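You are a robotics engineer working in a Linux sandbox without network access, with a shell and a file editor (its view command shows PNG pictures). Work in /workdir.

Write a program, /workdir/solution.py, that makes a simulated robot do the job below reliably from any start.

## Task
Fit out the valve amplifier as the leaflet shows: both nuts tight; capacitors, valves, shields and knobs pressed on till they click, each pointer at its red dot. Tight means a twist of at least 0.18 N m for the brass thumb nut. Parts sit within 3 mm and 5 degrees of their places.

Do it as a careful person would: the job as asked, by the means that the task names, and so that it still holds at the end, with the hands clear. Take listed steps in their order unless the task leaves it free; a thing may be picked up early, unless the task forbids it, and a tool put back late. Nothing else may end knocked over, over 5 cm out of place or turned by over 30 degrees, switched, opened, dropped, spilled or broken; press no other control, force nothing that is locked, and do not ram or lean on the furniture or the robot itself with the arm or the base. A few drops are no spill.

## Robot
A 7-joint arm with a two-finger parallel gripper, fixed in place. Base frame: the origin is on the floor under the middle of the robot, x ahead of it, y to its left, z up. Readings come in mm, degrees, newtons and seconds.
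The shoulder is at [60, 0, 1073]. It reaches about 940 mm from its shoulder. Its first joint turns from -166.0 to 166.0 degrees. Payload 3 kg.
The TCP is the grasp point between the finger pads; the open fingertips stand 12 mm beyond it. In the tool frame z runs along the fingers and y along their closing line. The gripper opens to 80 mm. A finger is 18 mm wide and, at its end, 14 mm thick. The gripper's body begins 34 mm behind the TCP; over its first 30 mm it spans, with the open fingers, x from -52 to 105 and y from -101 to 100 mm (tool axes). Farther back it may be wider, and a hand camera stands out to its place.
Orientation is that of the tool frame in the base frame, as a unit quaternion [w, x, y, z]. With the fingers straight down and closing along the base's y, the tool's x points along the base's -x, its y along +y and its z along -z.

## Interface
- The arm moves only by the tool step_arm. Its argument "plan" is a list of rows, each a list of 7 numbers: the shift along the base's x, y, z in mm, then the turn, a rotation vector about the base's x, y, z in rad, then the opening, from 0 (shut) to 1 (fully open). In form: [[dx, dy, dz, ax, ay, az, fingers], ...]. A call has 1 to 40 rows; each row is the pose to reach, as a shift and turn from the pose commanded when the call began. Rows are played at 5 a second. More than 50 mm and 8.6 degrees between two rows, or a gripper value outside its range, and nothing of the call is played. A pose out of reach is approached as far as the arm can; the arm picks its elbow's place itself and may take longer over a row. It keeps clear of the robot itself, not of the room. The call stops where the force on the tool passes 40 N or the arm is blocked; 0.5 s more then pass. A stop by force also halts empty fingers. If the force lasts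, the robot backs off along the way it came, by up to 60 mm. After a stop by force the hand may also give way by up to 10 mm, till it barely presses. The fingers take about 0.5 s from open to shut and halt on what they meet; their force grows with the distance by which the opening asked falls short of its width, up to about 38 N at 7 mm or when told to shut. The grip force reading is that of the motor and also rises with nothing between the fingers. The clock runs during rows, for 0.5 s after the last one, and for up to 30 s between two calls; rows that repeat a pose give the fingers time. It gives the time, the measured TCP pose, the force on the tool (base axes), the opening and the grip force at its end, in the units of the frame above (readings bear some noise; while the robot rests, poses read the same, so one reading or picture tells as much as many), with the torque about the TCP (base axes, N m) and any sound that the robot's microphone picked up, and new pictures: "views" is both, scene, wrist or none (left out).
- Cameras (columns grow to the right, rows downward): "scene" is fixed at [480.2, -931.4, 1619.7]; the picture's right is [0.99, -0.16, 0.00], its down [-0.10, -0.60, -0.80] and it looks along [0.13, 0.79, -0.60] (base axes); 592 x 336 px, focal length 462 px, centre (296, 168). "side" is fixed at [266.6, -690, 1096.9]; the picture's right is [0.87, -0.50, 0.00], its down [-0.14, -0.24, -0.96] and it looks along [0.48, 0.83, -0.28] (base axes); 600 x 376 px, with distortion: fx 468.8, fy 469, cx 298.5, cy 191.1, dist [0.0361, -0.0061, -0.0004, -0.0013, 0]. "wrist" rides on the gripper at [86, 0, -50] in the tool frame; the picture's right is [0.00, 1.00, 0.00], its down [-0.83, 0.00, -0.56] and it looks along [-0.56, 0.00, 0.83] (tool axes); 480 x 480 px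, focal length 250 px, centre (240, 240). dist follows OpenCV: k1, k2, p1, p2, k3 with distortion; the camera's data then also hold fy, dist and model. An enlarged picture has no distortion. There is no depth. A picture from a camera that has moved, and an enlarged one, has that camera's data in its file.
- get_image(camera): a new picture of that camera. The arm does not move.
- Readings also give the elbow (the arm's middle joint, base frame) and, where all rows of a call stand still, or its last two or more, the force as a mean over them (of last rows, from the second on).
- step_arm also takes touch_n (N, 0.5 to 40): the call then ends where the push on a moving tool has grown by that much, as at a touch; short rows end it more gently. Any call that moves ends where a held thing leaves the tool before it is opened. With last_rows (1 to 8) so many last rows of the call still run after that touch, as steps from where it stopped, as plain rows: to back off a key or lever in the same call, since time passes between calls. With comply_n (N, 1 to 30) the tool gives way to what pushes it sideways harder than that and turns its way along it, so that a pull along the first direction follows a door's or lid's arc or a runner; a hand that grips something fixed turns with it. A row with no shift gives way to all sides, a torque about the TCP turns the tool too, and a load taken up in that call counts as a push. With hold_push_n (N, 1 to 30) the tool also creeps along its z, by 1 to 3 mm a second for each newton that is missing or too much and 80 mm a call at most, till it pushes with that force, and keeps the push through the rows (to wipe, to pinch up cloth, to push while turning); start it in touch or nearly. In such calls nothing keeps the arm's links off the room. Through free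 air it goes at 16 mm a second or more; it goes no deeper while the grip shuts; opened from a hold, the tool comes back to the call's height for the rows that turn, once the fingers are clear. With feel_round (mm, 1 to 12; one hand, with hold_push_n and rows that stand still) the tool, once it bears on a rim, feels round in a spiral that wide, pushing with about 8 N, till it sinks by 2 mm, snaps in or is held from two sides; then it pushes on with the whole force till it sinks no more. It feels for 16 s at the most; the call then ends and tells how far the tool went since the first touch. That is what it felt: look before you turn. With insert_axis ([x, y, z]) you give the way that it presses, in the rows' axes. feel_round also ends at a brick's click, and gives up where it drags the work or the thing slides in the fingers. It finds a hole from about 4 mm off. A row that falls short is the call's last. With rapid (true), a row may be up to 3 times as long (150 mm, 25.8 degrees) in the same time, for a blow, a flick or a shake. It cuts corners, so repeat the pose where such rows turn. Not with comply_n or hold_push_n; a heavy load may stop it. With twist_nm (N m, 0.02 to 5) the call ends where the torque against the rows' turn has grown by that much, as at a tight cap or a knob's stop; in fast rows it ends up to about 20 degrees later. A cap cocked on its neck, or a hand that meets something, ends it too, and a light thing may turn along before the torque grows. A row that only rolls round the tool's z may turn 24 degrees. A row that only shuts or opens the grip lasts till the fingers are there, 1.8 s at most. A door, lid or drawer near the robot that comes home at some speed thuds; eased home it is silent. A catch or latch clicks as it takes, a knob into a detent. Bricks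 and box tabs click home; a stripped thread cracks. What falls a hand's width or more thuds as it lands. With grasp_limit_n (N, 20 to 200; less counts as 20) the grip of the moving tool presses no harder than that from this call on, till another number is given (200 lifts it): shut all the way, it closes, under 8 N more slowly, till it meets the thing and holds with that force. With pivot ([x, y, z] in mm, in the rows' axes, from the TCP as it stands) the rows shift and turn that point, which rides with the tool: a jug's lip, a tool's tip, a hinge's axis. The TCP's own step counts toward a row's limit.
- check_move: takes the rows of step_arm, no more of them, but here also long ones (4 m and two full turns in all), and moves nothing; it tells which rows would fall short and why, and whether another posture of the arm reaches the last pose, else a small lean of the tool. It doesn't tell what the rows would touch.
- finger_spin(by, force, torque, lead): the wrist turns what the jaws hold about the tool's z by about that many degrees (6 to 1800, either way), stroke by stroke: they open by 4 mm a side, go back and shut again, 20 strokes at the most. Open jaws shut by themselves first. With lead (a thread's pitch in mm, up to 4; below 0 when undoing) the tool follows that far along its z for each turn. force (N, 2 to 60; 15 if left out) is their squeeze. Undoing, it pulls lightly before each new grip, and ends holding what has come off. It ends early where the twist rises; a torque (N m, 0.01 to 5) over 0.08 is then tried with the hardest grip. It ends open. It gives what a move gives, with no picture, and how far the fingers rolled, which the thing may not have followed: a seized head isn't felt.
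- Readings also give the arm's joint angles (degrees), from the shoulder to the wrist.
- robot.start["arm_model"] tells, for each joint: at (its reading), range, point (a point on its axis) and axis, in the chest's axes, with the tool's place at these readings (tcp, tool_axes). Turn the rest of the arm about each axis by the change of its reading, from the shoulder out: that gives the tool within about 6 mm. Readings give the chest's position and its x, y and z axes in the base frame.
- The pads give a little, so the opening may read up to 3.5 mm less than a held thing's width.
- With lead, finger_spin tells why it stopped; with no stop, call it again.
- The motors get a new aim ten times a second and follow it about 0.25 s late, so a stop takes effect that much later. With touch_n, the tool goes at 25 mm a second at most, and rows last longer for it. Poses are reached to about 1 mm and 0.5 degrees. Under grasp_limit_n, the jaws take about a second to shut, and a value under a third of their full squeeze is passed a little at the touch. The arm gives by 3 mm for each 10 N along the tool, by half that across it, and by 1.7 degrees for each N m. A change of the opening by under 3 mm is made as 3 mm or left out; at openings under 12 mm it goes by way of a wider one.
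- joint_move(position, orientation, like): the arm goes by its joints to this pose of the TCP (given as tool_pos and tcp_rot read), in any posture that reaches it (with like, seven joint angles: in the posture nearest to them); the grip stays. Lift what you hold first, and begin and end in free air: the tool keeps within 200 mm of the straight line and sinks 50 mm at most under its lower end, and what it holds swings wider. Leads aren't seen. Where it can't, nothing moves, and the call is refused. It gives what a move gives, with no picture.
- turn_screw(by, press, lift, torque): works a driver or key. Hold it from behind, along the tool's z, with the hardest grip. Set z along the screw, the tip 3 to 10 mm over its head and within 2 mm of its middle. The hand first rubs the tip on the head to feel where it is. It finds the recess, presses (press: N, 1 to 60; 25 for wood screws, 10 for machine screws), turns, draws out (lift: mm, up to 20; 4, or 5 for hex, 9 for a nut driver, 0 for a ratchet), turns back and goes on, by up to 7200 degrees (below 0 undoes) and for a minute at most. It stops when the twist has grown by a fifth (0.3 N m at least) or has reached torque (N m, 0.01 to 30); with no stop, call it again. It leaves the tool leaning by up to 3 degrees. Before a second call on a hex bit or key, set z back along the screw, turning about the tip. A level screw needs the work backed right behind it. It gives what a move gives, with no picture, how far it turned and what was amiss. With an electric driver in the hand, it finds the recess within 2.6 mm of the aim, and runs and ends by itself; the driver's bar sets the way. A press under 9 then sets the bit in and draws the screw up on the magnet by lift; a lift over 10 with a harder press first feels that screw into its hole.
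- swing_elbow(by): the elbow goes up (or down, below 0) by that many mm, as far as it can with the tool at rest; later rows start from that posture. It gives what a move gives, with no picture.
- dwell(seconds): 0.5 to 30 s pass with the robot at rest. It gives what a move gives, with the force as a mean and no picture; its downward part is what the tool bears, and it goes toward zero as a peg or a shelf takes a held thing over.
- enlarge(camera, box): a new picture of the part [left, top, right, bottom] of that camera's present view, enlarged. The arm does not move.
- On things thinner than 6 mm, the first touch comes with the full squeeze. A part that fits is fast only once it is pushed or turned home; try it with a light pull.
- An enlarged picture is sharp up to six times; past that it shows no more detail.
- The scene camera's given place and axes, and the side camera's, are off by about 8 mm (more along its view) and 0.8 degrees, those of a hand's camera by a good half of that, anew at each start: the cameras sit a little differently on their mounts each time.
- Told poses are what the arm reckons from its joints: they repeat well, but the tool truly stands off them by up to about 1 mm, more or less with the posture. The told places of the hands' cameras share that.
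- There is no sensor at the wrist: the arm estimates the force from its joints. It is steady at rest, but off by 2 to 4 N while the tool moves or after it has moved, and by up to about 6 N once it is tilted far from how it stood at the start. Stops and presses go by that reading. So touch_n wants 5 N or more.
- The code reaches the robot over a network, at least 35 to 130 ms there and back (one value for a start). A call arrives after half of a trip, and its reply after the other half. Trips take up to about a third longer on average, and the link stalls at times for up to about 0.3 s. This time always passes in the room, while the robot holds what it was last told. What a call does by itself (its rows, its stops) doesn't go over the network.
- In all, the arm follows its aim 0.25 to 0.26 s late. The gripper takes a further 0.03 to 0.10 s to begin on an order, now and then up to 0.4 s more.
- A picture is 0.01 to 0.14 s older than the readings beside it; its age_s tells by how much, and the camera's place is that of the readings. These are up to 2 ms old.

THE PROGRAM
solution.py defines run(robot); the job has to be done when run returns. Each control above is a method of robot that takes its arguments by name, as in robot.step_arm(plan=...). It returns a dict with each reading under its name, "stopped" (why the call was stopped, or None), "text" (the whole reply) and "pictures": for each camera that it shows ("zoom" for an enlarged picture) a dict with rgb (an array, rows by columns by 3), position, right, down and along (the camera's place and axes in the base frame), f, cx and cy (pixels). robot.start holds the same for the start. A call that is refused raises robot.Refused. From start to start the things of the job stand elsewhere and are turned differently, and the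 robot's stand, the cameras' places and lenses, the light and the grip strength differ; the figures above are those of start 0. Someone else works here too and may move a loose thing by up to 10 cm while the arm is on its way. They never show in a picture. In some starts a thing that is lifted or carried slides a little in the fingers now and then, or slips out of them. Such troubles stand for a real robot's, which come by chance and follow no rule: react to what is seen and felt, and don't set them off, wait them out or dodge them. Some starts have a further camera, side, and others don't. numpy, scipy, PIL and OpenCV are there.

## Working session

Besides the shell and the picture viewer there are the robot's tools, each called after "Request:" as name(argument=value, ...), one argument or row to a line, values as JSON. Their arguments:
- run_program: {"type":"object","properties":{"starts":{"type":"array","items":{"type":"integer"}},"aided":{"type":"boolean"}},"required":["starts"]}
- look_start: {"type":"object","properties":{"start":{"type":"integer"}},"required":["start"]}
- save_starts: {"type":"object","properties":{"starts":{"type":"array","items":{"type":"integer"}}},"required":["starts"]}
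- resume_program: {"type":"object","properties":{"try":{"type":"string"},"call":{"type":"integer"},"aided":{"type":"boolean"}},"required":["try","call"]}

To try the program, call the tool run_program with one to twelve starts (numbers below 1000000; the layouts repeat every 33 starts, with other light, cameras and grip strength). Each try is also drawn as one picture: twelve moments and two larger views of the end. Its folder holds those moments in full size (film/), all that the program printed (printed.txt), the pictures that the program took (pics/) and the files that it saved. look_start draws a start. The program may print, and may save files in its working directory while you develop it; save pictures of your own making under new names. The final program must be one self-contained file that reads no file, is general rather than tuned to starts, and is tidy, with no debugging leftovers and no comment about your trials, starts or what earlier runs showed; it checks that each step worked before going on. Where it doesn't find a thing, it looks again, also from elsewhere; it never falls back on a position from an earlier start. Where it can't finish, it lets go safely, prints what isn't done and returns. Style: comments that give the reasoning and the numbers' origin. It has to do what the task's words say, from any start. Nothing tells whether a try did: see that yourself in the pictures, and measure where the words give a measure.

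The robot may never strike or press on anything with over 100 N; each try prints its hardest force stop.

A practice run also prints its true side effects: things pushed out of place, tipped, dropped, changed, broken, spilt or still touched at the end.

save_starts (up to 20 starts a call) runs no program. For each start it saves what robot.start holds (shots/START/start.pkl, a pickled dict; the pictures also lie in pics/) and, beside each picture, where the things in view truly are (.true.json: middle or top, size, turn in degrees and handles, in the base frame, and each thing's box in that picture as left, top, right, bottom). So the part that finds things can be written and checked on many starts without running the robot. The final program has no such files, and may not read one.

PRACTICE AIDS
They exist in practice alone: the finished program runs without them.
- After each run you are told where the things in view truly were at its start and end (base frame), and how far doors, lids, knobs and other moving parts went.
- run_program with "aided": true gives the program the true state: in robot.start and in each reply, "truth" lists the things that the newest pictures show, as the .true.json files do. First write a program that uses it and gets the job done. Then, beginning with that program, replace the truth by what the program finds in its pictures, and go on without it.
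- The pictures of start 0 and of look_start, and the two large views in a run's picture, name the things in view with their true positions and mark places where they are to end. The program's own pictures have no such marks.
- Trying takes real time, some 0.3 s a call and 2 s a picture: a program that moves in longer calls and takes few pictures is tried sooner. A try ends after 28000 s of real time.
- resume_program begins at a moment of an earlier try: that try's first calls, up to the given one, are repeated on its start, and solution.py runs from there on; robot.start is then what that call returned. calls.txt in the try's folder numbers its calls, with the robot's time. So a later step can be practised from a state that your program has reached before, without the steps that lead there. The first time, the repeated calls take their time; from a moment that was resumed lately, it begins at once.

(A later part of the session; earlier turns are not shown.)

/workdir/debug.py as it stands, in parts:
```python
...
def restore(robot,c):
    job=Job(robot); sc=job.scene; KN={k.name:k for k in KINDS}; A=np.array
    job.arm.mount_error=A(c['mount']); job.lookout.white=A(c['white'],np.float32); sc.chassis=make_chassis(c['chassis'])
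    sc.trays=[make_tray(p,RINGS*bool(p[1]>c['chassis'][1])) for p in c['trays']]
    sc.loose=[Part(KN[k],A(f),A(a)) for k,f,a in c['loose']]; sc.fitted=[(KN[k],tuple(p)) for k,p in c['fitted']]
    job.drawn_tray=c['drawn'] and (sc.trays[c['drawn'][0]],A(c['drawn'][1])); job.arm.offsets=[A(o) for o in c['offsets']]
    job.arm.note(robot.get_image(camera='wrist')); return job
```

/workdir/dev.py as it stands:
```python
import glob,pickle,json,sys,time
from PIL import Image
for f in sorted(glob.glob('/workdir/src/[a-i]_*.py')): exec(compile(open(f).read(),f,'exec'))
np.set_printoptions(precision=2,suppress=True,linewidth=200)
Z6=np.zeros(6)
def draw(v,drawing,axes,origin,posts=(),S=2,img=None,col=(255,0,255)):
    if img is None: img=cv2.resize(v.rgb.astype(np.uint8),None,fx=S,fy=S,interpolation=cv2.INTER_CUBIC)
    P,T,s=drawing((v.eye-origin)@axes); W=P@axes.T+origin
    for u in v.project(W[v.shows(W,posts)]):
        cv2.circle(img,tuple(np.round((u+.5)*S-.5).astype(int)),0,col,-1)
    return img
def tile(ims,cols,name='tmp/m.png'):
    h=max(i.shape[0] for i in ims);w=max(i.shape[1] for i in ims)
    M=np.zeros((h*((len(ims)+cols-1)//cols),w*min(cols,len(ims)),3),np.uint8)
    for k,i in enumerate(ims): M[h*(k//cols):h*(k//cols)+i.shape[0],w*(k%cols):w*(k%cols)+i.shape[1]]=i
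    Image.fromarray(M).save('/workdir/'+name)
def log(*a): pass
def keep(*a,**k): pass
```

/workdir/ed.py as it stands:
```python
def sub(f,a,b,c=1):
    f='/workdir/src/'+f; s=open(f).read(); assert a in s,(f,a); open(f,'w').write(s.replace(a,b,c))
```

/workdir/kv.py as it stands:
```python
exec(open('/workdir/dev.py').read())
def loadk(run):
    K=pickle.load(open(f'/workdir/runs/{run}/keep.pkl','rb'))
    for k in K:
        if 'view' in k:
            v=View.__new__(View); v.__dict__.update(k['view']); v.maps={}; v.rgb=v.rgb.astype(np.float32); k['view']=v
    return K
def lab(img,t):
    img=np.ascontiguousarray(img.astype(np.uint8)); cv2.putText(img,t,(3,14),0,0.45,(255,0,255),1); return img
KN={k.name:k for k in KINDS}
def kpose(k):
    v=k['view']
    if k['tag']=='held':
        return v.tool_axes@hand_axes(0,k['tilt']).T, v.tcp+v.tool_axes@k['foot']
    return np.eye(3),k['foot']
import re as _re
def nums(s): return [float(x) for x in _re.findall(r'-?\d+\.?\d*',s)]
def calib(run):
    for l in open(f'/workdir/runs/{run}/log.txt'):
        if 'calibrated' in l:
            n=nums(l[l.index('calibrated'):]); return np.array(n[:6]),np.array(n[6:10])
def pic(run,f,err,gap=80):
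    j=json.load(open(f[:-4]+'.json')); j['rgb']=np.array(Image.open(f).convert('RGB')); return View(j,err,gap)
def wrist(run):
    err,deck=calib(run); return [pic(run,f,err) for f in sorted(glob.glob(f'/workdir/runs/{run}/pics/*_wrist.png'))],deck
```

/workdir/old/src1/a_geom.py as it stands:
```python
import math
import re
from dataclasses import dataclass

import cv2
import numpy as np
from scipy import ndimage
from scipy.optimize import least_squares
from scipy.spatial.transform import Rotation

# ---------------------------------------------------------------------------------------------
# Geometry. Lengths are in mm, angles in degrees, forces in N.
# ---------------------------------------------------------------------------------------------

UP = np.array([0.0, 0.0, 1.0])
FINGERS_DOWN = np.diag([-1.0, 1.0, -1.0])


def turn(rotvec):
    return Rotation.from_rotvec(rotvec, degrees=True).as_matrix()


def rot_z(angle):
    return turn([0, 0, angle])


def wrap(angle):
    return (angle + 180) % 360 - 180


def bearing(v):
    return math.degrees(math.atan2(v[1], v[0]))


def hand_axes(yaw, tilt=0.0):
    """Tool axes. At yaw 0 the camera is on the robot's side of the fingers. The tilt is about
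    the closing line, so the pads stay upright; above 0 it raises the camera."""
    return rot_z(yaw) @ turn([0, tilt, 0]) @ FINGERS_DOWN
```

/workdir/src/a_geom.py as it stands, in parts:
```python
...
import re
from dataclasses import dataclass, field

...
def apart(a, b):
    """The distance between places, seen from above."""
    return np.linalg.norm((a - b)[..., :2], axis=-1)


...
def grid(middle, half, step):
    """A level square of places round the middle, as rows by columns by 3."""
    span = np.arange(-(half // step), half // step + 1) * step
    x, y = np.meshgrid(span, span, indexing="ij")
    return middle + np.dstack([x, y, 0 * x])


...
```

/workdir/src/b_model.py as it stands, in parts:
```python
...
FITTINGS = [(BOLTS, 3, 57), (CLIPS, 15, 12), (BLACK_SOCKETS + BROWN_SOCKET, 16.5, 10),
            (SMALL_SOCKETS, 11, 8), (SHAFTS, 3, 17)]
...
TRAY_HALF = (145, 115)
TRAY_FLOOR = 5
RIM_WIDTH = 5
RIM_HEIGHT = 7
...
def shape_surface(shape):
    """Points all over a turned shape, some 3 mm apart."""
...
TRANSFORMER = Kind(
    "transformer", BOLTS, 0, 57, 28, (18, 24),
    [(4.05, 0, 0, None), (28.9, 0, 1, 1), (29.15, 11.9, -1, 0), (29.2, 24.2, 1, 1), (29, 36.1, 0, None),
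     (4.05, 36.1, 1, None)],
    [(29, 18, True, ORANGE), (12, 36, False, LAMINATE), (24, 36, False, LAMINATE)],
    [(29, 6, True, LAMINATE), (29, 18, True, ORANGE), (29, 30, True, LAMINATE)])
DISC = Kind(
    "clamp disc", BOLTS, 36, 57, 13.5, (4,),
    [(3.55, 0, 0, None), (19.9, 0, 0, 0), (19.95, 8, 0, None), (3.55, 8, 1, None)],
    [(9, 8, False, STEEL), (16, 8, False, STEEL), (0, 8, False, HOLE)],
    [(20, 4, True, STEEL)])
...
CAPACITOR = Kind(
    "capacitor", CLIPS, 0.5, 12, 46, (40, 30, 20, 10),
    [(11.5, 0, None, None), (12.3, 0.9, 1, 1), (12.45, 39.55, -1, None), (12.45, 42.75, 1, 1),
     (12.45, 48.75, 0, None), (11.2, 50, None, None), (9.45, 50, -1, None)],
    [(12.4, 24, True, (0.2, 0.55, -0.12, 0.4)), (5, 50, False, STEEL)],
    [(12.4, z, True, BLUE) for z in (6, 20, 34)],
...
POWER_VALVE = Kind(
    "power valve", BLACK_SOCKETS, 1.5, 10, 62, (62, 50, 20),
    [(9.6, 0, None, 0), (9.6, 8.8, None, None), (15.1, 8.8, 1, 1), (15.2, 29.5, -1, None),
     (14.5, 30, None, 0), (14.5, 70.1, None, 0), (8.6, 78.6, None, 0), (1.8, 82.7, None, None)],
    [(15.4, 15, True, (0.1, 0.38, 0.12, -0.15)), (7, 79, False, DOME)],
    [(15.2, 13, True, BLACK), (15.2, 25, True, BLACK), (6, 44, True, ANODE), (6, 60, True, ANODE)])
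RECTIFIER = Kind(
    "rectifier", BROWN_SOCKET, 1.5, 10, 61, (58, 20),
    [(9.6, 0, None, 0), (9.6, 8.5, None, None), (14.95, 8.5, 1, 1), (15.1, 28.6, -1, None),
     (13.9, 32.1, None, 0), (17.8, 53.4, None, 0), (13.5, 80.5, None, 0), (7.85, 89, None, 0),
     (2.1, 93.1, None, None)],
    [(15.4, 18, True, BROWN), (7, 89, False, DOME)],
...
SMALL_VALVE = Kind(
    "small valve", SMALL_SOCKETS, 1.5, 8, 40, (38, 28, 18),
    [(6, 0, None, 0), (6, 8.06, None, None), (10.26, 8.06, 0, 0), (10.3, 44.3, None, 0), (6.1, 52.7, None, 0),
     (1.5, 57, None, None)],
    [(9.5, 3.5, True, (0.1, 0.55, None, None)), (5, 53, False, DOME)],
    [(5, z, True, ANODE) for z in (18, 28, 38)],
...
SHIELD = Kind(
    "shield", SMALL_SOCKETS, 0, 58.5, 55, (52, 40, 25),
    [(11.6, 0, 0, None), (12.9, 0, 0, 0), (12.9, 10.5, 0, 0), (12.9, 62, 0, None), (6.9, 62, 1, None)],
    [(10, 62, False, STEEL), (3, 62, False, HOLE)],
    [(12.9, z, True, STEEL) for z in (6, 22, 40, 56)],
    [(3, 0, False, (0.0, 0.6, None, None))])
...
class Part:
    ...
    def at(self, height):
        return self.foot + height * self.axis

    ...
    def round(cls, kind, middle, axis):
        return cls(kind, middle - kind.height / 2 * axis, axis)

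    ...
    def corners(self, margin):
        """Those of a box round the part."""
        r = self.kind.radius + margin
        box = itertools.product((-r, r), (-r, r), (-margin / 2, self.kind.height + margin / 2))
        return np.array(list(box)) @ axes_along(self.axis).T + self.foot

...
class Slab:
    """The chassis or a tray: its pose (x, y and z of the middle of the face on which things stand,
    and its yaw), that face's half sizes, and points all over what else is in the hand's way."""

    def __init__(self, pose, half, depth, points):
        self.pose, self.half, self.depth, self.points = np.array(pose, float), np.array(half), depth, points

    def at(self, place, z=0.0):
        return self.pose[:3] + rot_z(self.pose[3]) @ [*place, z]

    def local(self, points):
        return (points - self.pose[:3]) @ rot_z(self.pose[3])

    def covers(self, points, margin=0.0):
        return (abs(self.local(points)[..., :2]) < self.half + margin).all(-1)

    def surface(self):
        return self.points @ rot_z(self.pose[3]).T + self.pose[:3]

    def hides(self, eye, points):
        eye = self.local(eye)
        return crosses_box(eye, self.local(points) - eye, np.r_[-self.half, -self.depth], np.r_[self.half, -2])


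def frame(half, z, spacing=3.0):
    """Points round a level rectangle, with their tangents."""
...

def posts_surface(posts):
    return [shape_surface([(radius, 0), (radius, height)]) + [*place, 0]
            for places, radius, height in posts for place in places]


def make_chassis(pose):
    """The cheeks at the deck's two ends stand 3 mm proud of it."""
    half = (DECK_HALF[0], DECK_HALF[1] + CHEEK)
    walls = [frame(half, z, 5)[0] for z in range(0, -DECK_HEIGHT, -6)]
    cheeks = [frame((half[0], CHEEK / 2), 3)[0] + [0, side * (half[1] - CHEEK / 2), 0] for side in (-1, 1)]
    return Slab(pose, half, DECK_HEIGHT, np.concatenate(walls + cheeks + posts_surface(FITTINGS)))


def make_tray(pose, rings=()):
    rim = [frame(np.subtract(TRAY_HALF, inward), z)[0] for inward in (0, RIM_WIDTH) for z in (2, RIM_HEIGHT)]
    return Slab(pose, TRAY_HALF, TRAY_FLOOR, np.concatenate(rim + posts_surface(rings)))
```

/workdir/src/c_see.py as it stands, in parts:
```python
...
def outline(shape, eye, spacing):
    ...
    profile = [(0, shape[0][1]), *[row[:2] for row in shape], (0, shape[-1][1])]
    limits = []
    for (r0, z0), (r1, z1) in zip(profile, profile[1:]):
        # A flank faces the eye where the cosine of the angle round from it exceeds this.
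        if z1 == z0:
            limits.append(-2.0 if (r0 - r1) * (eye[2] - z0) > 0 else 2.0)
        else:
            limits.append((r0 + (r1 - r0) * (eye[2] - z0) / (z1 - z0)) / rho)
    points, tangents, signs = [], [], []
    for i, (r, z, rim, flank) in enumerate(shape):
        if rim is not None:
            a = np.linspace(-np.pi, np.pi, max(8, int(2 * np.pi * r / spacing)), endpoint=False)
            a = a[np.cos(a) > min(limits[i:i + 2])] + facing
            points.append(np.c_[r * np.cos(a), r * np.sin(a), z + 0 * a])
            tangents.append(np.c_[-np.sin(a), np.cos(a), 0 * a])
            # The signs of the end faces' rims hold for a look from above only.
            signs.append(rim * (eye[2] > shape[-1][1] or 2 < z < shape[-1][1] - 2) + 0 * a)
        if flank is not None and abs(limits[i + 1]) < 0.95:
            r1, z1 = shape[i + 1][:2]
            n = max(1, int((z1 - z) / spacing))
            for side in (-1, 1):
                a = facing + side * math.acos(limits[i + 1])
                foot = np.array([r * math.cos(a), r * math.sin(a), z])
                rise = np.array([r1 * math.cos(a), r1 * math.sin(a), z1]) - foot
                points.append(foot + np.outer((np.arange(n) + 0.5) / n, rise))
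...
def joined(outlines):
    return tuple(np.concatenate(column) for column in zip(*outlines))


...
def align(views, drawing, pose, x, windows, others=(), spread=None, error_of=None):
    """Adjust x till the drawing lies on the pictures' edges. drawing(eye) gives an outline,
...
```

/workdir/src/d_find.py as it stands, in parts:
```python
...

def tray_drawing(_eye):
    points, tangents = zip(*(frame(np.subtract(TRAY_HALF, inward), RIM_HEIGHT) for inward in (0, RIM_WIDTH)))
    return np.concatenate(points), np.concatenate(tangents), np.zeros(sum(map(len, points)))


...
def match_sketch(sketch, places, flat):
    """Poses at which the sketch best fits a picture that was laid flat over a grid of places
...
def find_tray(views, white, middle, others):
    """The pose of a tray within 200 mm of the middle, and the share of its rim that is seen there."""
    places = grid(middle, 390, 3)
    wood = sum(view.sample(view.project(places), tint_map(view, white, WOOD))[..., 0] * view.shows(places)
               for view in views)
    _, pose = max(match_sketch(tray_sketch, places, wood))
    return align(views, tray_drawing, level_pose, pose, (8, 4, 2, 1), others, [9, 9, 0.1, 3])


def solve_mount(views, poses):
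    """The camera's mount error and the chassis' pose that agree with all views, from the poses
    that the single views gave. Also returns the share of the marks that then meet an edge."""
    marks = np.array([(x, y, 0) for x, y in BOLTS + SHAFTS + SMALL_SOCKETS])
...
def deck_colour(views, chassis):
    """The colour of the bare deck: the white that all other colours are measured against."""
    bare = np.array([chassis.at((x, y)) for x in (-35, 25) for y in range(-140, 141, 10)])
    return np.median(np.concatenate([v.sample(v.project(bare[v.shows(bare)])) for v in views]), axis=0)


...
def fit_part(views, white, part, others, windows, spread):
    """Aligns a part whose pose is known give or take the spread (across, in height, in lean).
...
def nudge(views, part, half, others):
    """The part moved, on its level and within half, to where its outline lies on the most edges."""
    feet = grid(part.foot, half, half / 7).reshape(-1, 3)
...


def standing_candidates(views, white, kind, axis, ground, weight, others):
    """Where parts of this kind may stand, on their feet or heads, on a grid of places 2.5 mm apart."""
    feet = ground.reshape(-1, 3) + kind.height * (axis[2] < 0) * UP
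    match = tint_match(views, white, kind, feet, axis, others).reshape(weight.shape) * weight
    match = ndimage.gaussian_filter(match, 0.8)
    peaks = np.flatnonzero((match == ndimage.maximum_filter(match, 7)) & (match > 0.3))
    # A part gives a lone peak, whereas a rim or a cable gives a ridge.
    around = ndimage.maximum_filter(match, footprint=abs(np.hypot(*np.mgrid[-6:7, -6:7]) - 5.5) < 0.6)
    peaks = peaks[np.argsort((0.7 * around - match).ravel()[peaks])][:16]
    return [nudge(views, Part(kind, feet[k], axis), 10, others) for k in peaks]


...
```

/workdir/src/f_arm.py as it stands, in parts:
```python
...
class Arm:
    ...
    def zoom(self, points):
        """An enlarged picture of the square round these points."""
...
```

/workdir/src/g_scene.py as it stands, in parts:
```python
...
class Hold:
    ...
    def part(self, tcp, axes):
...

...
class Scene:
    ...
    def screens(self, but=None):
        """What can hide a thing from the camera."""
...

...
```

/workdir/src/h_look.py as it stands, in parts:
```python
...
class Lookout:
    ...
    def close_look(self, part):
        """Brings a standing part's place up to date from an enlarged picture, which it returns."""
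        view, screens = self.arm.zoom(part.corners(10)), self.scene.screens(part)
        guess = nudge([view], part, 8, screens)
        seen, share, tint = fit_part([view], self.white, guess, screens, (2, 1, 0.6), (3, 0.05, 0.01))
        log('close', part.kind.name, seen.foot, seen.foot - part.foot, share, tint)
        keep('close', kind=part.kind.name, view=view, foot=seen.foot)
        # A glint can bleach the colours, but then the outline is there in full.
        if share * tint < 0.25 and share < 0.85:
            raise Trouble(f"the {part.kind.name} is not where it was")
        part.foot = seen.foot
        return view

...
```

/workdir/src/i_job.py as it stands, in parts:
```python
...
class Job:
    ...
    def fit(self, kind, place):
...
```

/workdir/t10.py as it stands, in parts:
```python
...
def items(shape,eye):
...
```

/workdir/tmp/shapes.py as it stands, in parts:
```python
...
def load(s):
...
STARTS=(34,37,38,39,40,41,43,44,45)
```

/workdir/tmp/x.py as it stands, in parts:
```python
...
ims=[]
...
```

```bash
cd /workdir; cut -c1-230 runs/023_start1/log.txt | grep -v -E " (found|chassis|down|gripped|bring|plan) " | head -120
```

```text
   7     27 calibrated [ 2.04 -3.06 -5.12  0.59 -0.13 -0.61] [613.43 171.53 791.66  -0.21] 0.92
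   9     36 tray [607.61 478.77 744.56   1.28] 0.74
  11     47 tray [ 609.66 -156.97  744.7     7.58] 0.69
  14     52 close transformer [699.03 -92.59 744.63] [-0.88 -0.08 -0.07] 0.95 0.83
  19     63 deck [-0.55 -0.04 -0.13  0.  ] 0.91
  21     69 lowered -0.02 [0.1, 0.3, -1.2] stopped in row 20: the force on the tool changed by as much as was asked; the commanded pose now lies on the row's line, as far along as the tool got False
  25     75 seat transformer [-0.14  0.08  0.2 ] 0.79 0.79
  25     75 DONE transformer (60, -115)
  28     79 close transformer [ 711.37 -195.5   744.65] [-1.08  0.44 -0.05] 0.95 0.83
  34     96 deck [ 0.61 -0.05 -0.13  0.02] 0.98
  36    102 lowered 0.29 [0.8, 0.9, -2.7] stopped in row 20: the force on the tool changed by as much as was asked; the commanded pose now lies on the row's line, as far along as the tool got False
  40    107 seat transformer [-0.4   0.25  0.04] 0.79 0.51
  40    107 DONE transformer (60, 115)
  43    113 close clamp disc [ 619.16 -102.1   744.75] [-1.03  0.13  0.05] 0.99 0.96
  48    124 deck [-0.81 -0.01  0.15 -0.09] 0.87
  50    128 lowered 36.63 [-0.2, -0.5, -0.6] stopped in row 12: the force on the tool changed by as much as was asked; the commanded pose now lies on the row's line, as far along as the tool got False
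  54    133 seat clamp disc [ 0.62 -0.18  0.66] 0.98 0.34
  54    133 DONE clamp disc (60, -115)
  57    138 close clamp disc [ 631.74 -204.92  744.78] [-0.72  0.23  0.08] 0.96 0.78
  63    153 deck [ 0.68  0.16 -0.08  0.12] 0.96
  65    158 lowered 35.92 [-0.9, 0.5, 0.1] stopped in row 12: the force on the tool changed by as much as was asked; the commanded pose now lies on the row's line, as far along as the tool got False
  69    162 seat clamp disc [ 0.51 -0.6   0.91] 0.97 0.06
  69    162 DONE clamp disc (60, 115)
  72    168 close thumb nut [ 557.96 -124.54  744.66] [-0.58  0.67 -0.04] 0.99 0.99
  77    180 deck [-0.49 -0.29  0.16 -0.12] 0.87
  79    183 lowered 49.87 [0.9, -0.3, 0.3] stopped in row 7: the force on the tool changed by as much as was asked; the commanded pose now lies on the row's line, as far along as the tool got False
  80    246 spun 61.77 -130.31 None ['chest axes: [[1.0, 0.0, 0.0], [0.0, 1.0, 0.0], [0.0, 0.0, 1.0]]', 'fingers rolled: 1040.0', 'strokes: 7']
  81    307 spun 60.17 -130.82 None ['chest axes: [[1.0, 0.0, 0.0], [0.0, 1.0, 0.0], [0.0, 0.0, 1.0]]', 'fingers rolled: 900.0', 'strokes: 6']
  82    341 spun 60.07 58.56 the twist at the wrist rose to the torque asked for ['fingers rolled: 209.0', 'strokes: 4', 'stopped: the twist at the wrist rose to the torque asked for']
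  83    352 spun 59.97 55.69 the twist at the wrist rose to the torque asked for ['fingers rolled: 2.0', 'strokes: 2', 'stopped: the twist at the wrist rose to the torque asked for']
  87    357 seat thumb nut [-0.25  0.32 -0.37] 0.94 0.98
  87    357 DONE thumb nut (60, -115)
  90    362 close thumb nut [ 566.38 -196.89  744.66] [-0.81  0.49 -0.04] 0.96 0.99
  96    378 deck [ 0.36  0.31 -0.25  0.03] 0.89
  98    381 lowered 50.61 [-0.2, 0.2, 1.5] stopped in row 6: the force on the tool changed by as much as was asked; the commanded pose now lies on the row's line, as far along as the tool got False
  99    444 spun 63.81 -100.80 None ['chest axes: [[1.0, 0.0, 0.0], [0.0, 1.0, 0.0], [0.0, 0.0, 1.0]]', 'fingers rolled: 1030.0', 'strokes: 7']
 100    506 spun 61.21 -101.20 None ['chest axes: [[1.0, 0.0, 0.0], [0.0, 1.0, 0.0], [0.0, 0.0, 1.0]]', 'fingers rolled: 900.0', 'strokes: 6']
 101    540 spun 61.61 84.89 the twist at the wrist rose to the torque asked for ['fingers rolled: 209.0', 'strokes: 4', 'stopped: the twist at the wrist rose to the torque asked for']
 102    551 spun 61.61 83.35 the twist at the wrist rose to the torque asked for ['fingers rolled: 2.0', 'strokes: 2', 'stopped: the twist at the wrist rose to the torque asked for']
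 106    556 seat thumb nut [-0.34  0.32 -0.21] 0.95 0.98
 106    556 DONE thumb nut (60, 115)
 109    561 close capacitor [707.16 408.38 744.6 ] [-0.58 -0.05  0.04] 0.99 0.85
 114    574 deck [-0.39 -0.06  0.19 -0.02] 0.92
 116    578 lowered 11.74 [0.3, -1.4, 1.1] stopped in row 5: the force on the tool changed by as much as was asked; the commanded pose now lies on the row's line, as far along as the tool got False
 117    592 pressed {'feel_round': 2} -0.66 True [-2.1, -2.4, 1.4] ['chest position: [-0.0, -0.1, 1073.0]', 'chest axes: [[1.0, 0.0, 0.0001], [0.0, 1.0, 0.0], [-0.0001, 0.0, 1.0]]', 'heard: snap', 'stopped in row 8: it sank and be
 121    597 seat capacitor [ 1.6  -0.13  0.08] 0.89 0.65
 121    597 DONE capacitor (62, -30)
 124    603 close capacitor [704.69 552.77 744.69] [ 0.19 -0.2   0.13] 0.98 0.80
 130    618 deck [ 0.   -0.11  0.1   0.02] 0.89
 132    622 lowered 12.03 [-1.0, -0.5, 1.7] stopped in row 5: the force on the tool changed by as much as was asked; the commanded pose now lies on the row's line, as far along as the tool got False
 133    627 pressed {'feel_round': 2} 0.03 True [-1.0, -2.7, 1.9] ['chest position: [0.1, -0.1, 1073.0]', 'chest axes: [[1.0, 0.0, 0.0001], [0.0, 1.0, 0.0], [-0.0001, 0.0, 1.0]]', 'heard: snap', 'stopped in row 8: it sank and bear
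 137    632 seat capacitor [2.24 0.31 0.46] 0.86 0.87
 137    632 DONE capacitor (62, 30)
 140    636 close power valve [639.16 406.73 744.58] [ 0.48 -1.45  0.02] 0.68 0.58
 145    650 deck [-0.11  0.33  0.2   0.01] 0.82
 147    654 lowered 9.04 [-0.9, 0.5, 2.9] stopped in row 5: the force on the tool changed by as much as was asked; the commanded pose now lies on the row's line, as far along as the tool got False
 148    662 pressed {'feel_round': 2} 0.64 True [-3.3, -2.0, 3.2] ['chest position: [-0.0, -0.1, 1073.0]', 'chest axes: [[1.0, 0.0, 0.0001], [0.0, 1.0, 0.0], [-0.0001, 0.0, 1.0]]', 'heard: snap', 'stopped in row 8: it sank and bea
 152    668 seat power valve [ 0.35  0.08 -0.41] 0.70 0.78
 152    668 DONE power valve (-4, -75)
 155    673 close power valve [637.54 479.3  744.57] [-0.11  0.17  0.01] 0.68 0.65
 160    687 deck [ 0.16 -0.23 -0.08 -0.05] 0.83
 162    692 lowered 7.93 [-1.9, 0.3, 2.8] stopped in row 6: the force on the tool changed by as much as was asked; the commanded pose now lies on the row's line, as far along as the tool got False
 163    699 pressed {'feel_round': 2} 0.23 True [-2.6, -0.9, 1.5] ['chest position: [0.1, -0.1, 1073.0]', 'chest axes: [[1.0, 0.0, 0.0001], [0.0, 1.0, 0.0], [-0.0001, 0.0, 1.0]]', 'heard: snap', 'stopped in row 8: it sank and bear
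 167    706 seat power valve [ 0.47  0.33 -0.19] 0.70 0.75
 167    706 DONE power valve (-4, 0)
 170    710 close rectifier [635.59 550.44 744.57] [-0.12 -0.15  0.  ] 0.74 0.89
 175    725 deck [ 0.29  0.2  -0.22  0.04] 0.91
 177    729 lowered 9.94 [0.4, 0.0, 1.6] stopped in row 5: the force on the tool changed by as much as was asked; the commanded pose now lies on the row's line, as far along as the tool got False
 178    739 pressed {'feel_round': 2} 1.24 True [-3.3, -2.4, 2.6] ['chest position: [0.1, -0.1, 1073.0]', 'chest axes: [[1.0, 0.0, 0.0001], [0.0, 1.0, 0.0], [-0.0001, 0.0, 1.0]]', 'heard: snap', 'stopped in row 8: it sank and bear
 182    746 seat rectifier [0.43 0.1  0.51] 0.68 0.63
 182    746 DONE rectifier (-4, 75)
 185    750 close small valve [571.32 405.76 744.58] [ 1.93 -1.2   0.02] 0.95 0.72
 190    763 deck [-0.05  0.07  0.14 -0.02] 0.94
 192    768 lowered 6.81 [-0.8, 0.3, 2.5] stopped in row 6: the force on the tool changed by as much as was asked; the commanded pose now lies on the row's line, as far along as the tool got False
 193    773 pressed {'feel_round': 2} 0.60 True [0.5, 1.3, 0.6] ['chest position: [0.2, -0.1, 1073.0]', 'chest axes: [[1.0, 0.0, -0.0001], [0.0, 1.0, 0.0], [0.0001, 0.0, 1.0]]', 'heard: snap', 'stopped in row 8: it sank and bears 
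 197    778 seat small valve [-0.34  0.11 -0.04] 0.96 0.39
 197    778 DONE small valve (-66, 19)
 200    783 close small valve [565.91 473.52 744.56] [-2.08 -4.    0.  ] 0.54 0.34
 200    783 TROUBLE the small valve is not where it was
 204    797 tray [606.15 478.57 744.52   1.23] 0.78
 204    797 known shield [501.85 475.55 744.56] 0.12 0.92 0.99
 204    797 known shield [503.42 403.59 744.56] 0.05 0.91 0.96
 204    797 known shield [500.14 547.79 744.56] 0.21 0.94 0.99
 204    797 known small valve [566.58 548.3  744.56] 1.14 0.77 0.75
 204    797 candidates small valve [(np.float64(0.52), array([570., 477., 774.]), 0), (np.float64(0.34), array([453., 484., 769.]), 0), (np.float64(0.34), array([532., 356., 752.]), 90)]
 210    818 Traceback (most recent call last):
  File "solution.py", line 1889, in run
    try: _run(_S['robot'])
         ~~~~^^^^^^^^^^^^^
  File "solution.py", line 1852, in run
    step()
    ~~~~^^
  File "solution.py", line 1832, in do
    self.do_rest()  #DEV
    ~~~~~~~~~~~~^^
  File "solution.py", line 1839, in do_rest
    self.insist(self.step, kind, place)
    ~~~~~~~~~~~^^^^^^^^^^^^^^^^^^^^^^^^
  File "solution.py", line 1818, in insist
    return step(*arguments)
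  File "solution.py", line 1826, in step
    self.recover(kind)
    ~~~~~~~~~~~~^^^^^^
  File "solution.py", line 1810, in recover
    self.lookout.search(doubt.kind, doubt.middle, [doubt])
    ~~~~~~~~~~~~~~~~~~~^^^^^^^^^^^^^^^^^^^^^^^^^^^^^^^^^^^
  File "solution.py", line 1423, in search
    self.survey(spot, guesses)
    ~~~~~~~~~~~^^^^^^^^^^^^^^^
  File "solution.py", line 1412, in survey
    part = self.inspect(guess, [k for k in self.wanted() if abs(k.height - guess.kind.height) < 13])
  File "solution.py", line 1357, in inspect
    score, part = best_first(refine(views, self.white, Part.round(kind, guess.middle, guess.axis), scene.screens())
                  ~~~~~~~~~~^^^^^^^^^^^^^^^^^^^^^^^^^^^^^^^^^^^^^^^^^^^^^^^^^^^^^^^^^^^^^^^^^^^^^^^^^^^^^^^^^^^^^^^
                             for kind in kinds)[0]
                             ^^^^^^^^^^^^^^^^^^
  File "solution.py", line 668, in best_first
    return sorted(scored, key=lambda one: -one[0])
  File "solution.py", line 1357, in <genexpr>
    score, part = best_first(refine(views, self.white, Part.round(kind, guess.middle, guess.axis), scene.screens())
```

```bash
cd /workdir; python3 - <<'E'
from ed import sub
sub('c_see.py','''    points, tangents, signs = [], [], []
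    for i, (r, z, rim, flank)''','''    points, tangents, signs = [np.zeros((0, 3))], [np.zeros((0, 3))], [np.zeros(0)]
    for i, (r, z, rim, flank)''')
E
cat > tmp/k1.py <<'E'
exec(open('/workdir/kv.py').read())
K=loadk('023_start1'); ims=[]
C=[k for k in K if k['tag']=='close' and k['kind'] in('small valve','power valve','rectifier')]
for k in C: ims.append(draw(k['view'],KN[k['kind']].drawing,np.eye(3),k['foot'],S=480/k['view'].rgb.shape[0]))
tile(ims,3)
E
python3 tmp/k1.py; grep found runs/023_start1/log.txt
```

```text
   9     36 found capacitor [704.5  552.97 744.35] 0.73
   9     36 found capacitor [707.74 408.42 744.75] 0.71
   9     36 found power valve [638.67 408.17 743.89] 0.46
   9     36 found power valve [637.65 479.13 744.01] 0.44
   9     36 found rectifier [635.71 550.59 743.83] 0.61
   9     36 found shield [501.85 475.55 744.4 ] 0.94
   9     36 found shield [503.42 403.59 744.15] 0.92
   9     36 found shield [500.14 547.79 744.37] 0.88
   9     36 found small valve [566.58 548.3  744.12] 0.58
   9     36 found small valve [567.99 477.52 744.43] 0.57
   9     36 found small valve [569.39 406.96 744.59] 0.55
  11     47 found transformer [699.91 -92.51 745.04] 0.79
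  11     47 found transformer [ 712.45 -195.94  744.9 ] 0.75
  11     47 found clamp disc [ 620.19 -102.23  745.19] 0.88
  11     47 found clamp disc [ 632.46 -205.15  745.49] 0.84
  11     47 found thumb nut [ 558.54 -125.21  744.77] 0.90
  11     47 found thumb nut [ 567.19 -197.38  744.97] 0.85
  11     47 found knob [498.75 -96.38 745.09] 0.58
  11     47 found knob [ 515.91 -239.47  744.81] 0.56
  11     47 found knob [ 507.32 -167.93  745.16] 0.56
```

View /workdir/tmp/m.png

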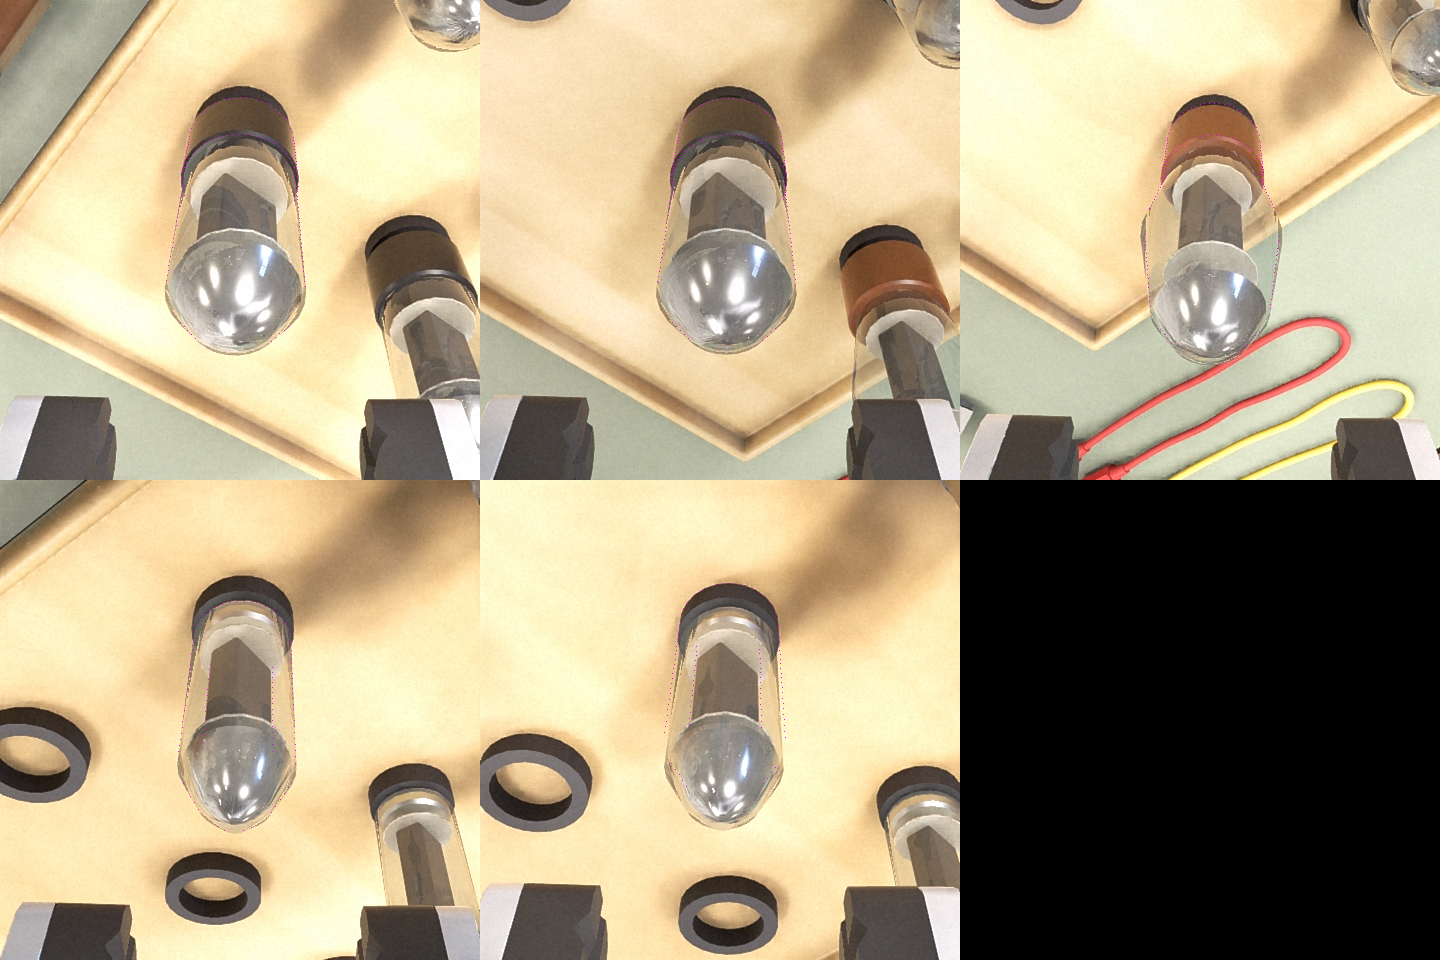

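```bash
cd /workdir; python3 - <<'E'
from ed import sub
sub('c_see.py','''        if rim is not None:
            a = np.linspace(-np.pi, np.pi, max(8, int(2 * np.pi * r / spacing)), endpoint=False)
            a = a[np.cos(a) > min(limits[i:i + 2])] + facing
''','''        if rim is not None or z > 0.8 * shape[-1][1]:
            a = np.linspace(-np.pi, np.pi, max(8, int(2 * np.pi * r / spacing)), endpoint=False)
            # A rounded shoulder has no rim, but shows where it turns away from the eye.
            a = a[(np.cos(a) > min(limits[i:i + 2])) & (rim is not None or np.cos(a) < max(limits[i:i + 2]))] + facing
''')
sub('c_see.py','signs.append(rim * (eye','signs.append((rim or 0) * (eye')
sub('c_see.py','''            a = a[(np.cos(a) > min(limits[i:i + 2])) & (rim is not None or np.cos(a) < max(limits[i:i + 2]))] + facing
''','''            least, most = sorted(limits[i:i + 2])
            a = a[(np.cos(a) > least) & (np.cos(a) < (most if rim is None else 2))] + facing
''')
sub('d_find.py','''def standing_candidates(''','''def fit_standing(view, white, part, others):
    """Like fit_part(), for a close view of a part that stands within some mm of the guess. A rim
    or a shadow beside it may catch the outline, so the best of several beginnings counts."""
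    guesses = [Part(part.kind, foot) for foot in grid(part.foot, 2.5, 2.5).reshape(-1, 3)]
    fits = [fit_part([view], white, guess, others, (2, 1, 0.6), (3, 0.05, 0.01))
            for guess in guesses + [nudge([view], part, 8, others)]]
    return max(fits, key=lambda fit: fit[1] * (1 + fit[2]))


def standing_candidates(''')
sub('h_look.py','''        view, screens = self.arm.zoom(part.corners(10)), self.scene.screens(part)
        guess = nudge([view], part, 8, screens)
        seen, share, tint = fit_part([view], self.white, guess, screens, (2, 1, 0.6), (3, 0.05, 0.01))
''','''        view = self.arm.zoom(part.corners(10))
        seen, share, tint = fit_standing(view, self.white, part, self.scene.screens(part))
''')
E
cat > tmp/k1.py <<'E'
exec(open('/workdir/kv.py').read())
TN={'ring transformer':TRANSFORMER,'clamp disc':DISC,'small valve':SMALL_VALVE,'valve shield':SHIELD,'rectifier valve':RECTIFIER,'power valve':POWER_VALVE,'can capacitor':CAPACITOR}
rng=np.random.default_rng(0)
for run in ('023_start1','017_start2','017_start5','017_start10'):
    K=loadk(run); V,deck=wrist(run); ch=make_chassis(deck); white=deck_colour(V[1:7],ch); out=[]
    for k in K:
        if k['tag']=='close' and k['kind'] in('small valve','power valve','rectifier','capacitor','shield'):
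            T=[e for e in k['truth'] if TN.get(e['name']) is KN[k['kind']]]
            if not T: continue
            e=min(T,key=lambda e:apart(np.array(e['centre']),k['foot'])); c=np.r_[e['centre'][:2],k['foot'][2]]
            if apart(c,k['foot'])>10: continue
            R=[fit_standing(k['view'],white,Part(KN[k['kind']],c+np.r_[rng.uniform(-3,3,2),0]),[]) for _ in range(3)]
            out.append('%s %s ±%.1f %.2f %.2f'%(k['kind'][:3],(R[0][0].foot-c)[:2].round(1),np.ptp([r[0].foot for r in R],axis=0).max(),R[0][1],R[0][2]))
    print(run,' | '.join(out))
E
python3 tmp/k1.py; sh build.sh; cat > pr2.py <<'E'
# usage: pr2.py run call [extra code file] -> builds a solution that resumes from that checkpoint
import pickle,sys,os,numpy as np
run,n=sys.argv[1],int(sys.argv[2]); CP=pickle.load(open(f'/workdir/runs/{run}/cp.pkl','rb'))
n=max(k for k in CP if k<=n)
def L(x):
    if isinstance(x,np.ndarray): return x.tolist()
    if isinstance(x,(list,tuple)): return [L(y) for y in x]
    if isinstance(x,dict): return {k:L(v) for k,v in x.items()}
    return x
code=f"_C={L(CP[n])!r}\n"+(open(sys.argv[3]).read() if len(sys.argv)>3 else '')+'''
def _run(robot):
    job=restore(robot,_C)
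    globals().get('_exp',Job.do_rest)(job)
'''
open('/workdir/tmp/x.py','w').write(code); os.system('sh /workdir/build.sh tmp/x.py'); print('resume at',n,'fitted',len(CP[n]['fitted']))
E
python3 pr2.py 023_start1 197; sed -n '195,199p' runs/023_start1/calls.txt | cut -c1-120
```

```text
023_start1 cap [1.1 1.4] ±0.0 0.99 0.83 | cap [1.5 1.7] ±0.0 0.99 0.77 | pow [1.2 1.8] ±1.3 0.75 0.56 | pow [1.6 2.4] ±0.9 0.73 0.61 | rec [0.6 1.5] ±0.1 0.76 0.88 | sma [ 0.1 -0. ] ±0.2 0.83 0.93 | sma [ 0.3 -0.1] ±0.1 0.88 0.93
017_start2 cap [-0.4  1.1] ±0.0 0.97 0.78 | cap [-0.4  1.4] ±0.0 0.98 0.91 | pow [-0.5  1.1] ±0.1 0.71 0.59 | pow [-0.8  1.1] ±0.0 0.67 0.48 | rec [-0.5  1.2] ±0.3 0.65 0.65 | sma [-0.2  1.3] ±0.1 0.88 0.80 | sma [-0.5  1.2] ±1.7 0.90 0.67 | sma [-0.3  1.3] ±1.9 0.85 0.67 | shi [-0.6  1.3] ±0.0 0.97 0.96 | shi [-0.8  1.2] ±0.1 0.97 0.99 | shi [-0.8  1.2] ±0.1 0.95 0.96 | shi [-0.3  1.4] ±0.0 0.97 0.97
017_start5 cap [ 0.4 -1.2] ±0.0 0.98 0.85 | cap [ 0. -1.] ±0.0 0.99 0.93
017_start10 cap [ 0.5 -1.5] ±0.0 0.98 0.78 | cap [ 0.5 -1.3] ±0.0 0.98 0.88 | pow [ 0.5 -2. ] ±0.0 0.74 0.61 | pow [ 1.  -1.9] ±0.0 0.72 0.58 | rec [ 0.1 -1.7] ±0.2 0.70 0.76 | sma [-1.7 -2.2] ±2.5 0.87 0.96 | sma [ 0.9 -1.8] ±1.9 0.84 0.79 | sma [-0.  -1.8] ±0.0 0.92 0.68 | shi [ 0.6 -1.4] ±0.0 0.99 0.99 | shi [ 0.9 -1.3] ±0.1 0.95 0.95
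resume at 197 fitted 12
195 777.1 s step_arm
196 778.5 s step_arm
197 778.5 s enlarge
198 783.4 s step_arm
199 783.5 s get_image
```

```bash
cd /workdir; python3 - <<'E'
from ed import sub
sub('d_find.py','''def tray_drawing(_eye):
    points, tangents = zip(*(frame(np.subtract(TRAY_HALF, inward), RIM_HEIGHT) for inward in (0, RIM_WIDTH)))
    return np.concatenate(points), np.concatenate(tangents), np.zeros(sum(map(len, points)))
''','''def tray_drawing(eye):
    """The rim's two upper edges, and the feet of those of its walls that face the eye."""
    pieces = []
    for inward, z, facing in ((0, RIM_HEIGHT, 0), (RIM_WIDTH, RIM_HEIGHT, 0), (0, -TRAY_FLOOR, 1), (RIM_WIDTH, 0, -1)):
        points, tangents = frame(np.subtract(TRAY_HALF, inward), z, 5)
        seen = facing * np.cross(eye - points, tangents)[:, 2] >= 0
        pieces.append((points[seen], tangents[seen], np.zeros(seen.sum())))
    return joined(pieces)
''')
sub('d_find.py','''    _, pose = max(match_sketch(tray_sketch, places, wood))
    return align(views, tray_drawing, level_pose, pose, (8, 4, 2, 1), others, [9, 9, 0.1, 3])
''','''    _, pose = max(match_sketch(tray_sketch, places, wood))
    pose, _ = align(views, tray_drawing, level_pose, pose, (8, 4, 2), others, [9, 9, 0.1, 3])
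    # The rim's edges lie close together and may be taken for one another.
    fits = [align(views, tray_drawing, level_pose, [*origin, pose[3]], (2, 1, 1), others, [3, 3, 0.1, 1])
            for origin in grid(pose[:3], 4, 4).reshape(-1, 3)]
    return max(fits, key=lambda fit: fit[1])
''')
E
sed -n '20,40p' tmp/shapes.py | cut -c1-200; cat > tmp/k2.py <<'E'
exec(open('/workdir/kv.py').read()); exec(open('tmp/shapes.py').read())
cv2.setNumThreads(1)
for s in STARTS:
    V,deck,parts=load(s); ch=make_chassis(deck); white=deck_colour(V[1:7],ch); t0=time.time()
    pose,sh=find_tray(V[7:9],white,ch.at((-10,320),-47),[ch]); _,sh2=find_tray(V[9:11],white,ch.at((-10,-320),-47),[ch])
    c=np.mean([p for k,p in parts if k in('small','power','rectifier')],axis=0); print(s,(pose[:2]-c).round(1),'%.2f %.2f %.1fs'%(sh,sh2,time.time()-t0))
E
python3 tmp/k2.py
```

```text
    c=np.mean(tr,0); e=(tr[0]-tr[1])/104*np.sign(tr[0][1]-tr[1][1]); a=(c-np.mean(di,0))/80; a=(a+[e[1],-e[0]]); a/=np.linalg.norm(a); e=np.array([-a[1],a[0]])
    out+=[('nut',c-144*a+s*36*e) for s in(-1,1)]+[('knob',c-200*a+s*72*e) for s in(-1,0,1)]
    return out
def load(s):
    res=pickle.load(open('/workdir/tmp/cal.pkl','rb'))
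    d=pickle.load(open(f'/workdir/runs/013_start{s}/data.pkl','rb'))
    return [View(v['pic'],res[s][4:],80) for v in d['views']],res[s][:4],truth_parts(d['truth'])
STARTS=(34,37,38,39,40,41,43,44,45)
34 [-0.4  1.6] 0.83 0.70 0.8s
37 [1.4 0.6] 0.83 0.69 0.7s
38 [1.8 1.2] 0.84 0.58 0.7s
39 [0.6 0.8] 0.88 0.86 0.7s
40 [-1.7  0.3] 0.86 0.83 0.7s
41 [0.7 1.8] 0.83 0.82 0.7s
43 [ 0.2 -1.3] 0.86 0.86 0.7s
44 [0.9 0.1] 0.85 0.59 0.7s
45 [-0.5  1.8] 0.76 0.81 0.7s
```

```bash
cd /workdir; python3 - <<'E'
from ed import sub
sub('b_model.py','''    def __init__(self, pose, half, depth, points):
        self.pose, self.half, self.depth, self.points = np.array(pose, float), np.array(half), depth, points
''','''    def __init__(self, pose, half, depth, walls, posts):
        self.pose, self.half, self.depth, self.posts = np.array(pose, float), np.array(half), depth, posts
        self.points = np.concatenate(walls + [shape_surface([(radius, 0), (radius, height)]) + [*place, 0]
                                              for places, radius, height in posts for place in places])
''')
sub('b_model.py','''def posts_surface(posts):
    return [shape_surface([(radius, 0), (radius, height)]) + [*place, 0]
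            for places, radius, height in posts for place in places]


''','')
sub('b_model.py','np.concatenate(walls + cheeks + posts_surface(FITTINGS)))','walls + cheeks, FITTINGS)')
sub('b_model.py','np.concatenate(rim + posts_surface(rings)))','rim, rings)')
sub('b_model.py','''and its yaw), that face's half sizes, and points all over what else is in the hand's way."""''','''and its yaw), that face's half sizes, points all over its walls, and the posts that stand on it."""''')
sub('a_geom.py','from dataclasses import dataclass, field','from dataclasses import dataclass, field, replace')
sub('h_look.py','''        view = self.arm.zoom(part.corners(10))
        seen, share, tint = fit_standing(view, self.white, part, self.scene.screens(part))
''','''        view, kind = self.arm.zoom(part.corners(10)), part.kind
        # The black ring round a valve's foot is much clearer than its glass.
        for tray in self.scene.trays:
            for places, radius, height in tray.posts:
                if any(apart(tray.at(place), part.foot) < 5 for place in places):
                    kind = replace(kind, inside=(*kind.inside, [(radius, 0, 1, 1), (radius, height, 1, None)]))
        seen, share, tint = fit_standing(view, self.white, Part(kind, part.foot), self.scene.screens(part))
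''')
E
sed -i 's/^            R=\[fit_standing(k\[.view.\],white,Part(KN\[k\[.kind.\]\],/            kd=KN[k["kind"]]; r={"sma":10.9,"pow":14.3,"rec":14.3}.get(k["kind"][:3]); kd=replace(kd,inside=(*kd.inside,[(r,0,1,1),(r,5,1,None)])) if r else kd\n            R=[fit_standing(k["view"],white,Part(kd,/' tmp/k1.py; python3 tmp/k1.py; python3 pr2.py 023_start1 197
```

```text
023_start1 cap [1.1 1.4] ±0.0 0.99 0.83 | cap [1.5 1.7] ±0.0 0.99 0.77 | pow [1.1 1.6] ±0.1 0.64 0.57 | pow [1.5 2.2] ±0.1 0.64 0.65 | rec [0.8 1.7] ±0.2 0.64 0.86 | sma [1.2 1.6] ±1.8 0.80 0.71 | sma [1.8 1.5] ±0.0 0.82 0.71
017_start2 cap [-0.4  1.1] ±0.0 0.97 0.78 | cap [-0.4  1.4] ±0.0 0.98 0.91 | pow [-0.5  1. ] ±0.0 0.60 0.59 | pow [-0.7  1.1] ±2.2 0.56 0.48 | rec [-0.6  1.1] ±0.1 0.54 0.65 | sma [-0.4  1.3] ±0.0 0.79 0.80 | sma [-0.6  1.1] ±1.7 0.76 0.69 | sma [-2.4  0.1] ±0.2 0.75 0.90 | shi [-0.6  1.3] ±0.0 0.97 0.96 | shi [-0.8  1.2] ±0.1 0.97 0.99 | shi [-0.8  1.2] ±0.1 0.95 0.96 | shi [-0.3  1.4] ±0.0 0.97 0.97
017_start5 cap [ 0.4 -1.2] ±0.0 0.98 0.85 | cap [ 0. -1.] ±0.0 0.99 0.93
017_start10 cap [ 0.5 -1.5] ±0.0 0.98 0.78 | cap [ 0.5 -1.3] ±0.0 0.98 0.88 | pow [ 0.4 -2. ] ±0.0 0.65 0.60 | pow [ 0.9 -1.9] ±0.0 0.60 0.58 | rec [ 0.1 -1.7] ±0.3 0.58 0.76 | sma [-1.7 -2.2] ±2.5 0.70 0.96 | sma [ 0.9 -1.9] ±0.0 0.72 0.80 | sma [-0.1 -1.8] ±0.0 0.80 0.68 | shi [ 0.6 -1.4] ±0.0 0.99 0.99 | shi [ 0.9 -1.3] ±0.1 0.95 0.95
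resume at 197 fitted 12
```

Request:
resume_program(
  try="023_start1",
  call=197,
  aided=true,
)

```text
start 1: the program crashed; ended at 779 s after 1 calls; force stops 0; side effects: none; picture: runs/024_start1/film.png
truly, at the start (base frame, mm): amplifier chassis middle [612.0, 171.0, 794.0], turned -90.0 degrees; ring transformer middle [698.0, -94.0, 763.0], turned -83.0 degrees; clamp disc middle [618.0, -103.0, 749.0], turned -83.0 degrees; ring transformer middle [710.0, -197.0, 763.0], turned -83.0 degrees; clamp disc middle [630.0, -206.0, 749.0], turned -83.0 degrees; small valve middle [567.0, 548.0, 773.0], turned -89.0 degrees; valve shield middle [499.0, 547.0, 776.0], turned -89.0 degrees; small valve middle [568.0, 476.0, 773.0], turned -89.0 degrees; valve shield middle [500.0, 475.0, 776.0], turned -89.0 degrees; small valve middle [570.0, 404.0, 773.0], turned -89.0 degrees; valve shield middle [502.0, 403.0, 776.0], turned -89.0 degrees; rectifier valve middle [635.0, 549.0, 791.0], turned -89.0 degrees; power valve middle [636.0, 477.0, 786.0], turned -89.0 degrees; power valve middle [638.0, 405.0, 786.0], turned -89.0 degrees; can capacitor middle [703.0, 551.0, 770.0], turned -89.0 degrees; can capacitor middle [706.0, 407.0, 770.0], turned -89.0 degrees
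truly, at the end (base frame, mm): amplifier chassis middle [611.0, 171.0, 794.0], turned -90.0 degrees; ring transformer middle [671.0, 55.0, 810.0], turned -60.0 degrees; clamp disc middle [671.0, 55.0, 832.0], turned -118.0 degrees; ring transformer middle [672.0, 285.0, 810.0], turned -32.0 degrees; clamp disc middle [673.0, 285.0, 832.0], turned -29.0 degrees; small valve middle [567.0, 548.0, 773.0], turned -89.0 degrees; valve shield middle [499.0, 547.0, 776.0], turned -89.0 degrees; small valve middle [568.0, 476.0, 773.0], turned -89.0 degrees; valve shield middle [500.0, 475.0, 776.0], turned -89.0 degrees; small valve middle [545.0, 190.0, 822.0], turned -135.0 degrees; valve shield middle [502.0, 403.0, 776.0], turned -89.0 degrees; rectifier valve middle [608.0, 246.0, 840.0], turned -109.0 degrees; power valve middle [607.0, 171.0, 835.0], turned -113.0 degrees; power valve middle [607.0, 96.0, 835.0], turned -125.0 degrees; can capacitor middle [676.0, 200.0, 817.0], turned -72.0 degrees; can capacitor middle [675.0, 140.0, 817.0], turned -87.0 degrees
Traceback (most recent call last):
  File "solution.py", line 1910, in run
    try: _run(_S['robot'])
         ~~~~^^^^^^^^^^^^^
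  File "solution.py", line 1930, in _run
    job=restore(robot,_C)
  File "solution.py", line 1926, in restore
    job.arm.note(robot.get_image(camera='wrist')); return job
    ~~~~~~~~~~~~^^^^^^^^^^^^^^^^^^^^^^^^^^^^^^^^^
  File "solution.py", line 922, in note
    self.gap, self.push = reply["finger_gap"], reply["wrist_force"][2]
                          ~~~~~^^^^^^^^^^^^^^
KeyError: 'finger_gap'
```

```bash
cd /workdir; sed -i "s/job.arm.note(robot.get_image(camera='wrist')); return job/job.arm.play([(job.arm.aim,job.arm.axes)],views='wrist'); return job/" debug.py; python3 - <<'E'
from ed import sub
sub('d_find.py','return max(fits, key=lambda fit: fit[1] * (1 + fit[2]))','return max(fits, key=lambda fit: fit[1] * min(fit[2] + 0.5, 0.9))')
E
python3 tmp/k1.py | tr '|' '\n' | grep -E "sma|pow" | tr '\n' '|'; python3 pr2.py 023_start1 197
```

```text
 pow [1.1 1.6] ±0.1 0.64 0.57 | pow [1.5 2.2] ±0.1 0.64 0.65 | sma [1.2 1.6] ±0.0 0.80 0.71 | sma [1.8 1.5] ±0.0 0.82 0.71| pow [-0.5  1. ] ±0.0 0.60 0.59 | pow [-0.7  1.1] ±0.0 0.56 0.48 | sma [-0.4  1.3] ±0.0 0.79 0.80 | sma [-0.6  1.1] ±0.0 0.76 0.69 | sma [-2.4  0.1] ±1.9 0.75 0.90 | pow [ 0.4 -2. ] ±0.0 0.65 0.60 | pow [ 0.9 -1.9] ±0.0 0.60 0.58 | sma [ 0.4 -1.5] ±0.0 0.78 0.68 | sma [ 0.9 -1.9] ±0.0 0.72 0.80 | sma [-0.1 -1.8] ±0.0 0.80 0.68 |resume at 197 fitted 12
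```

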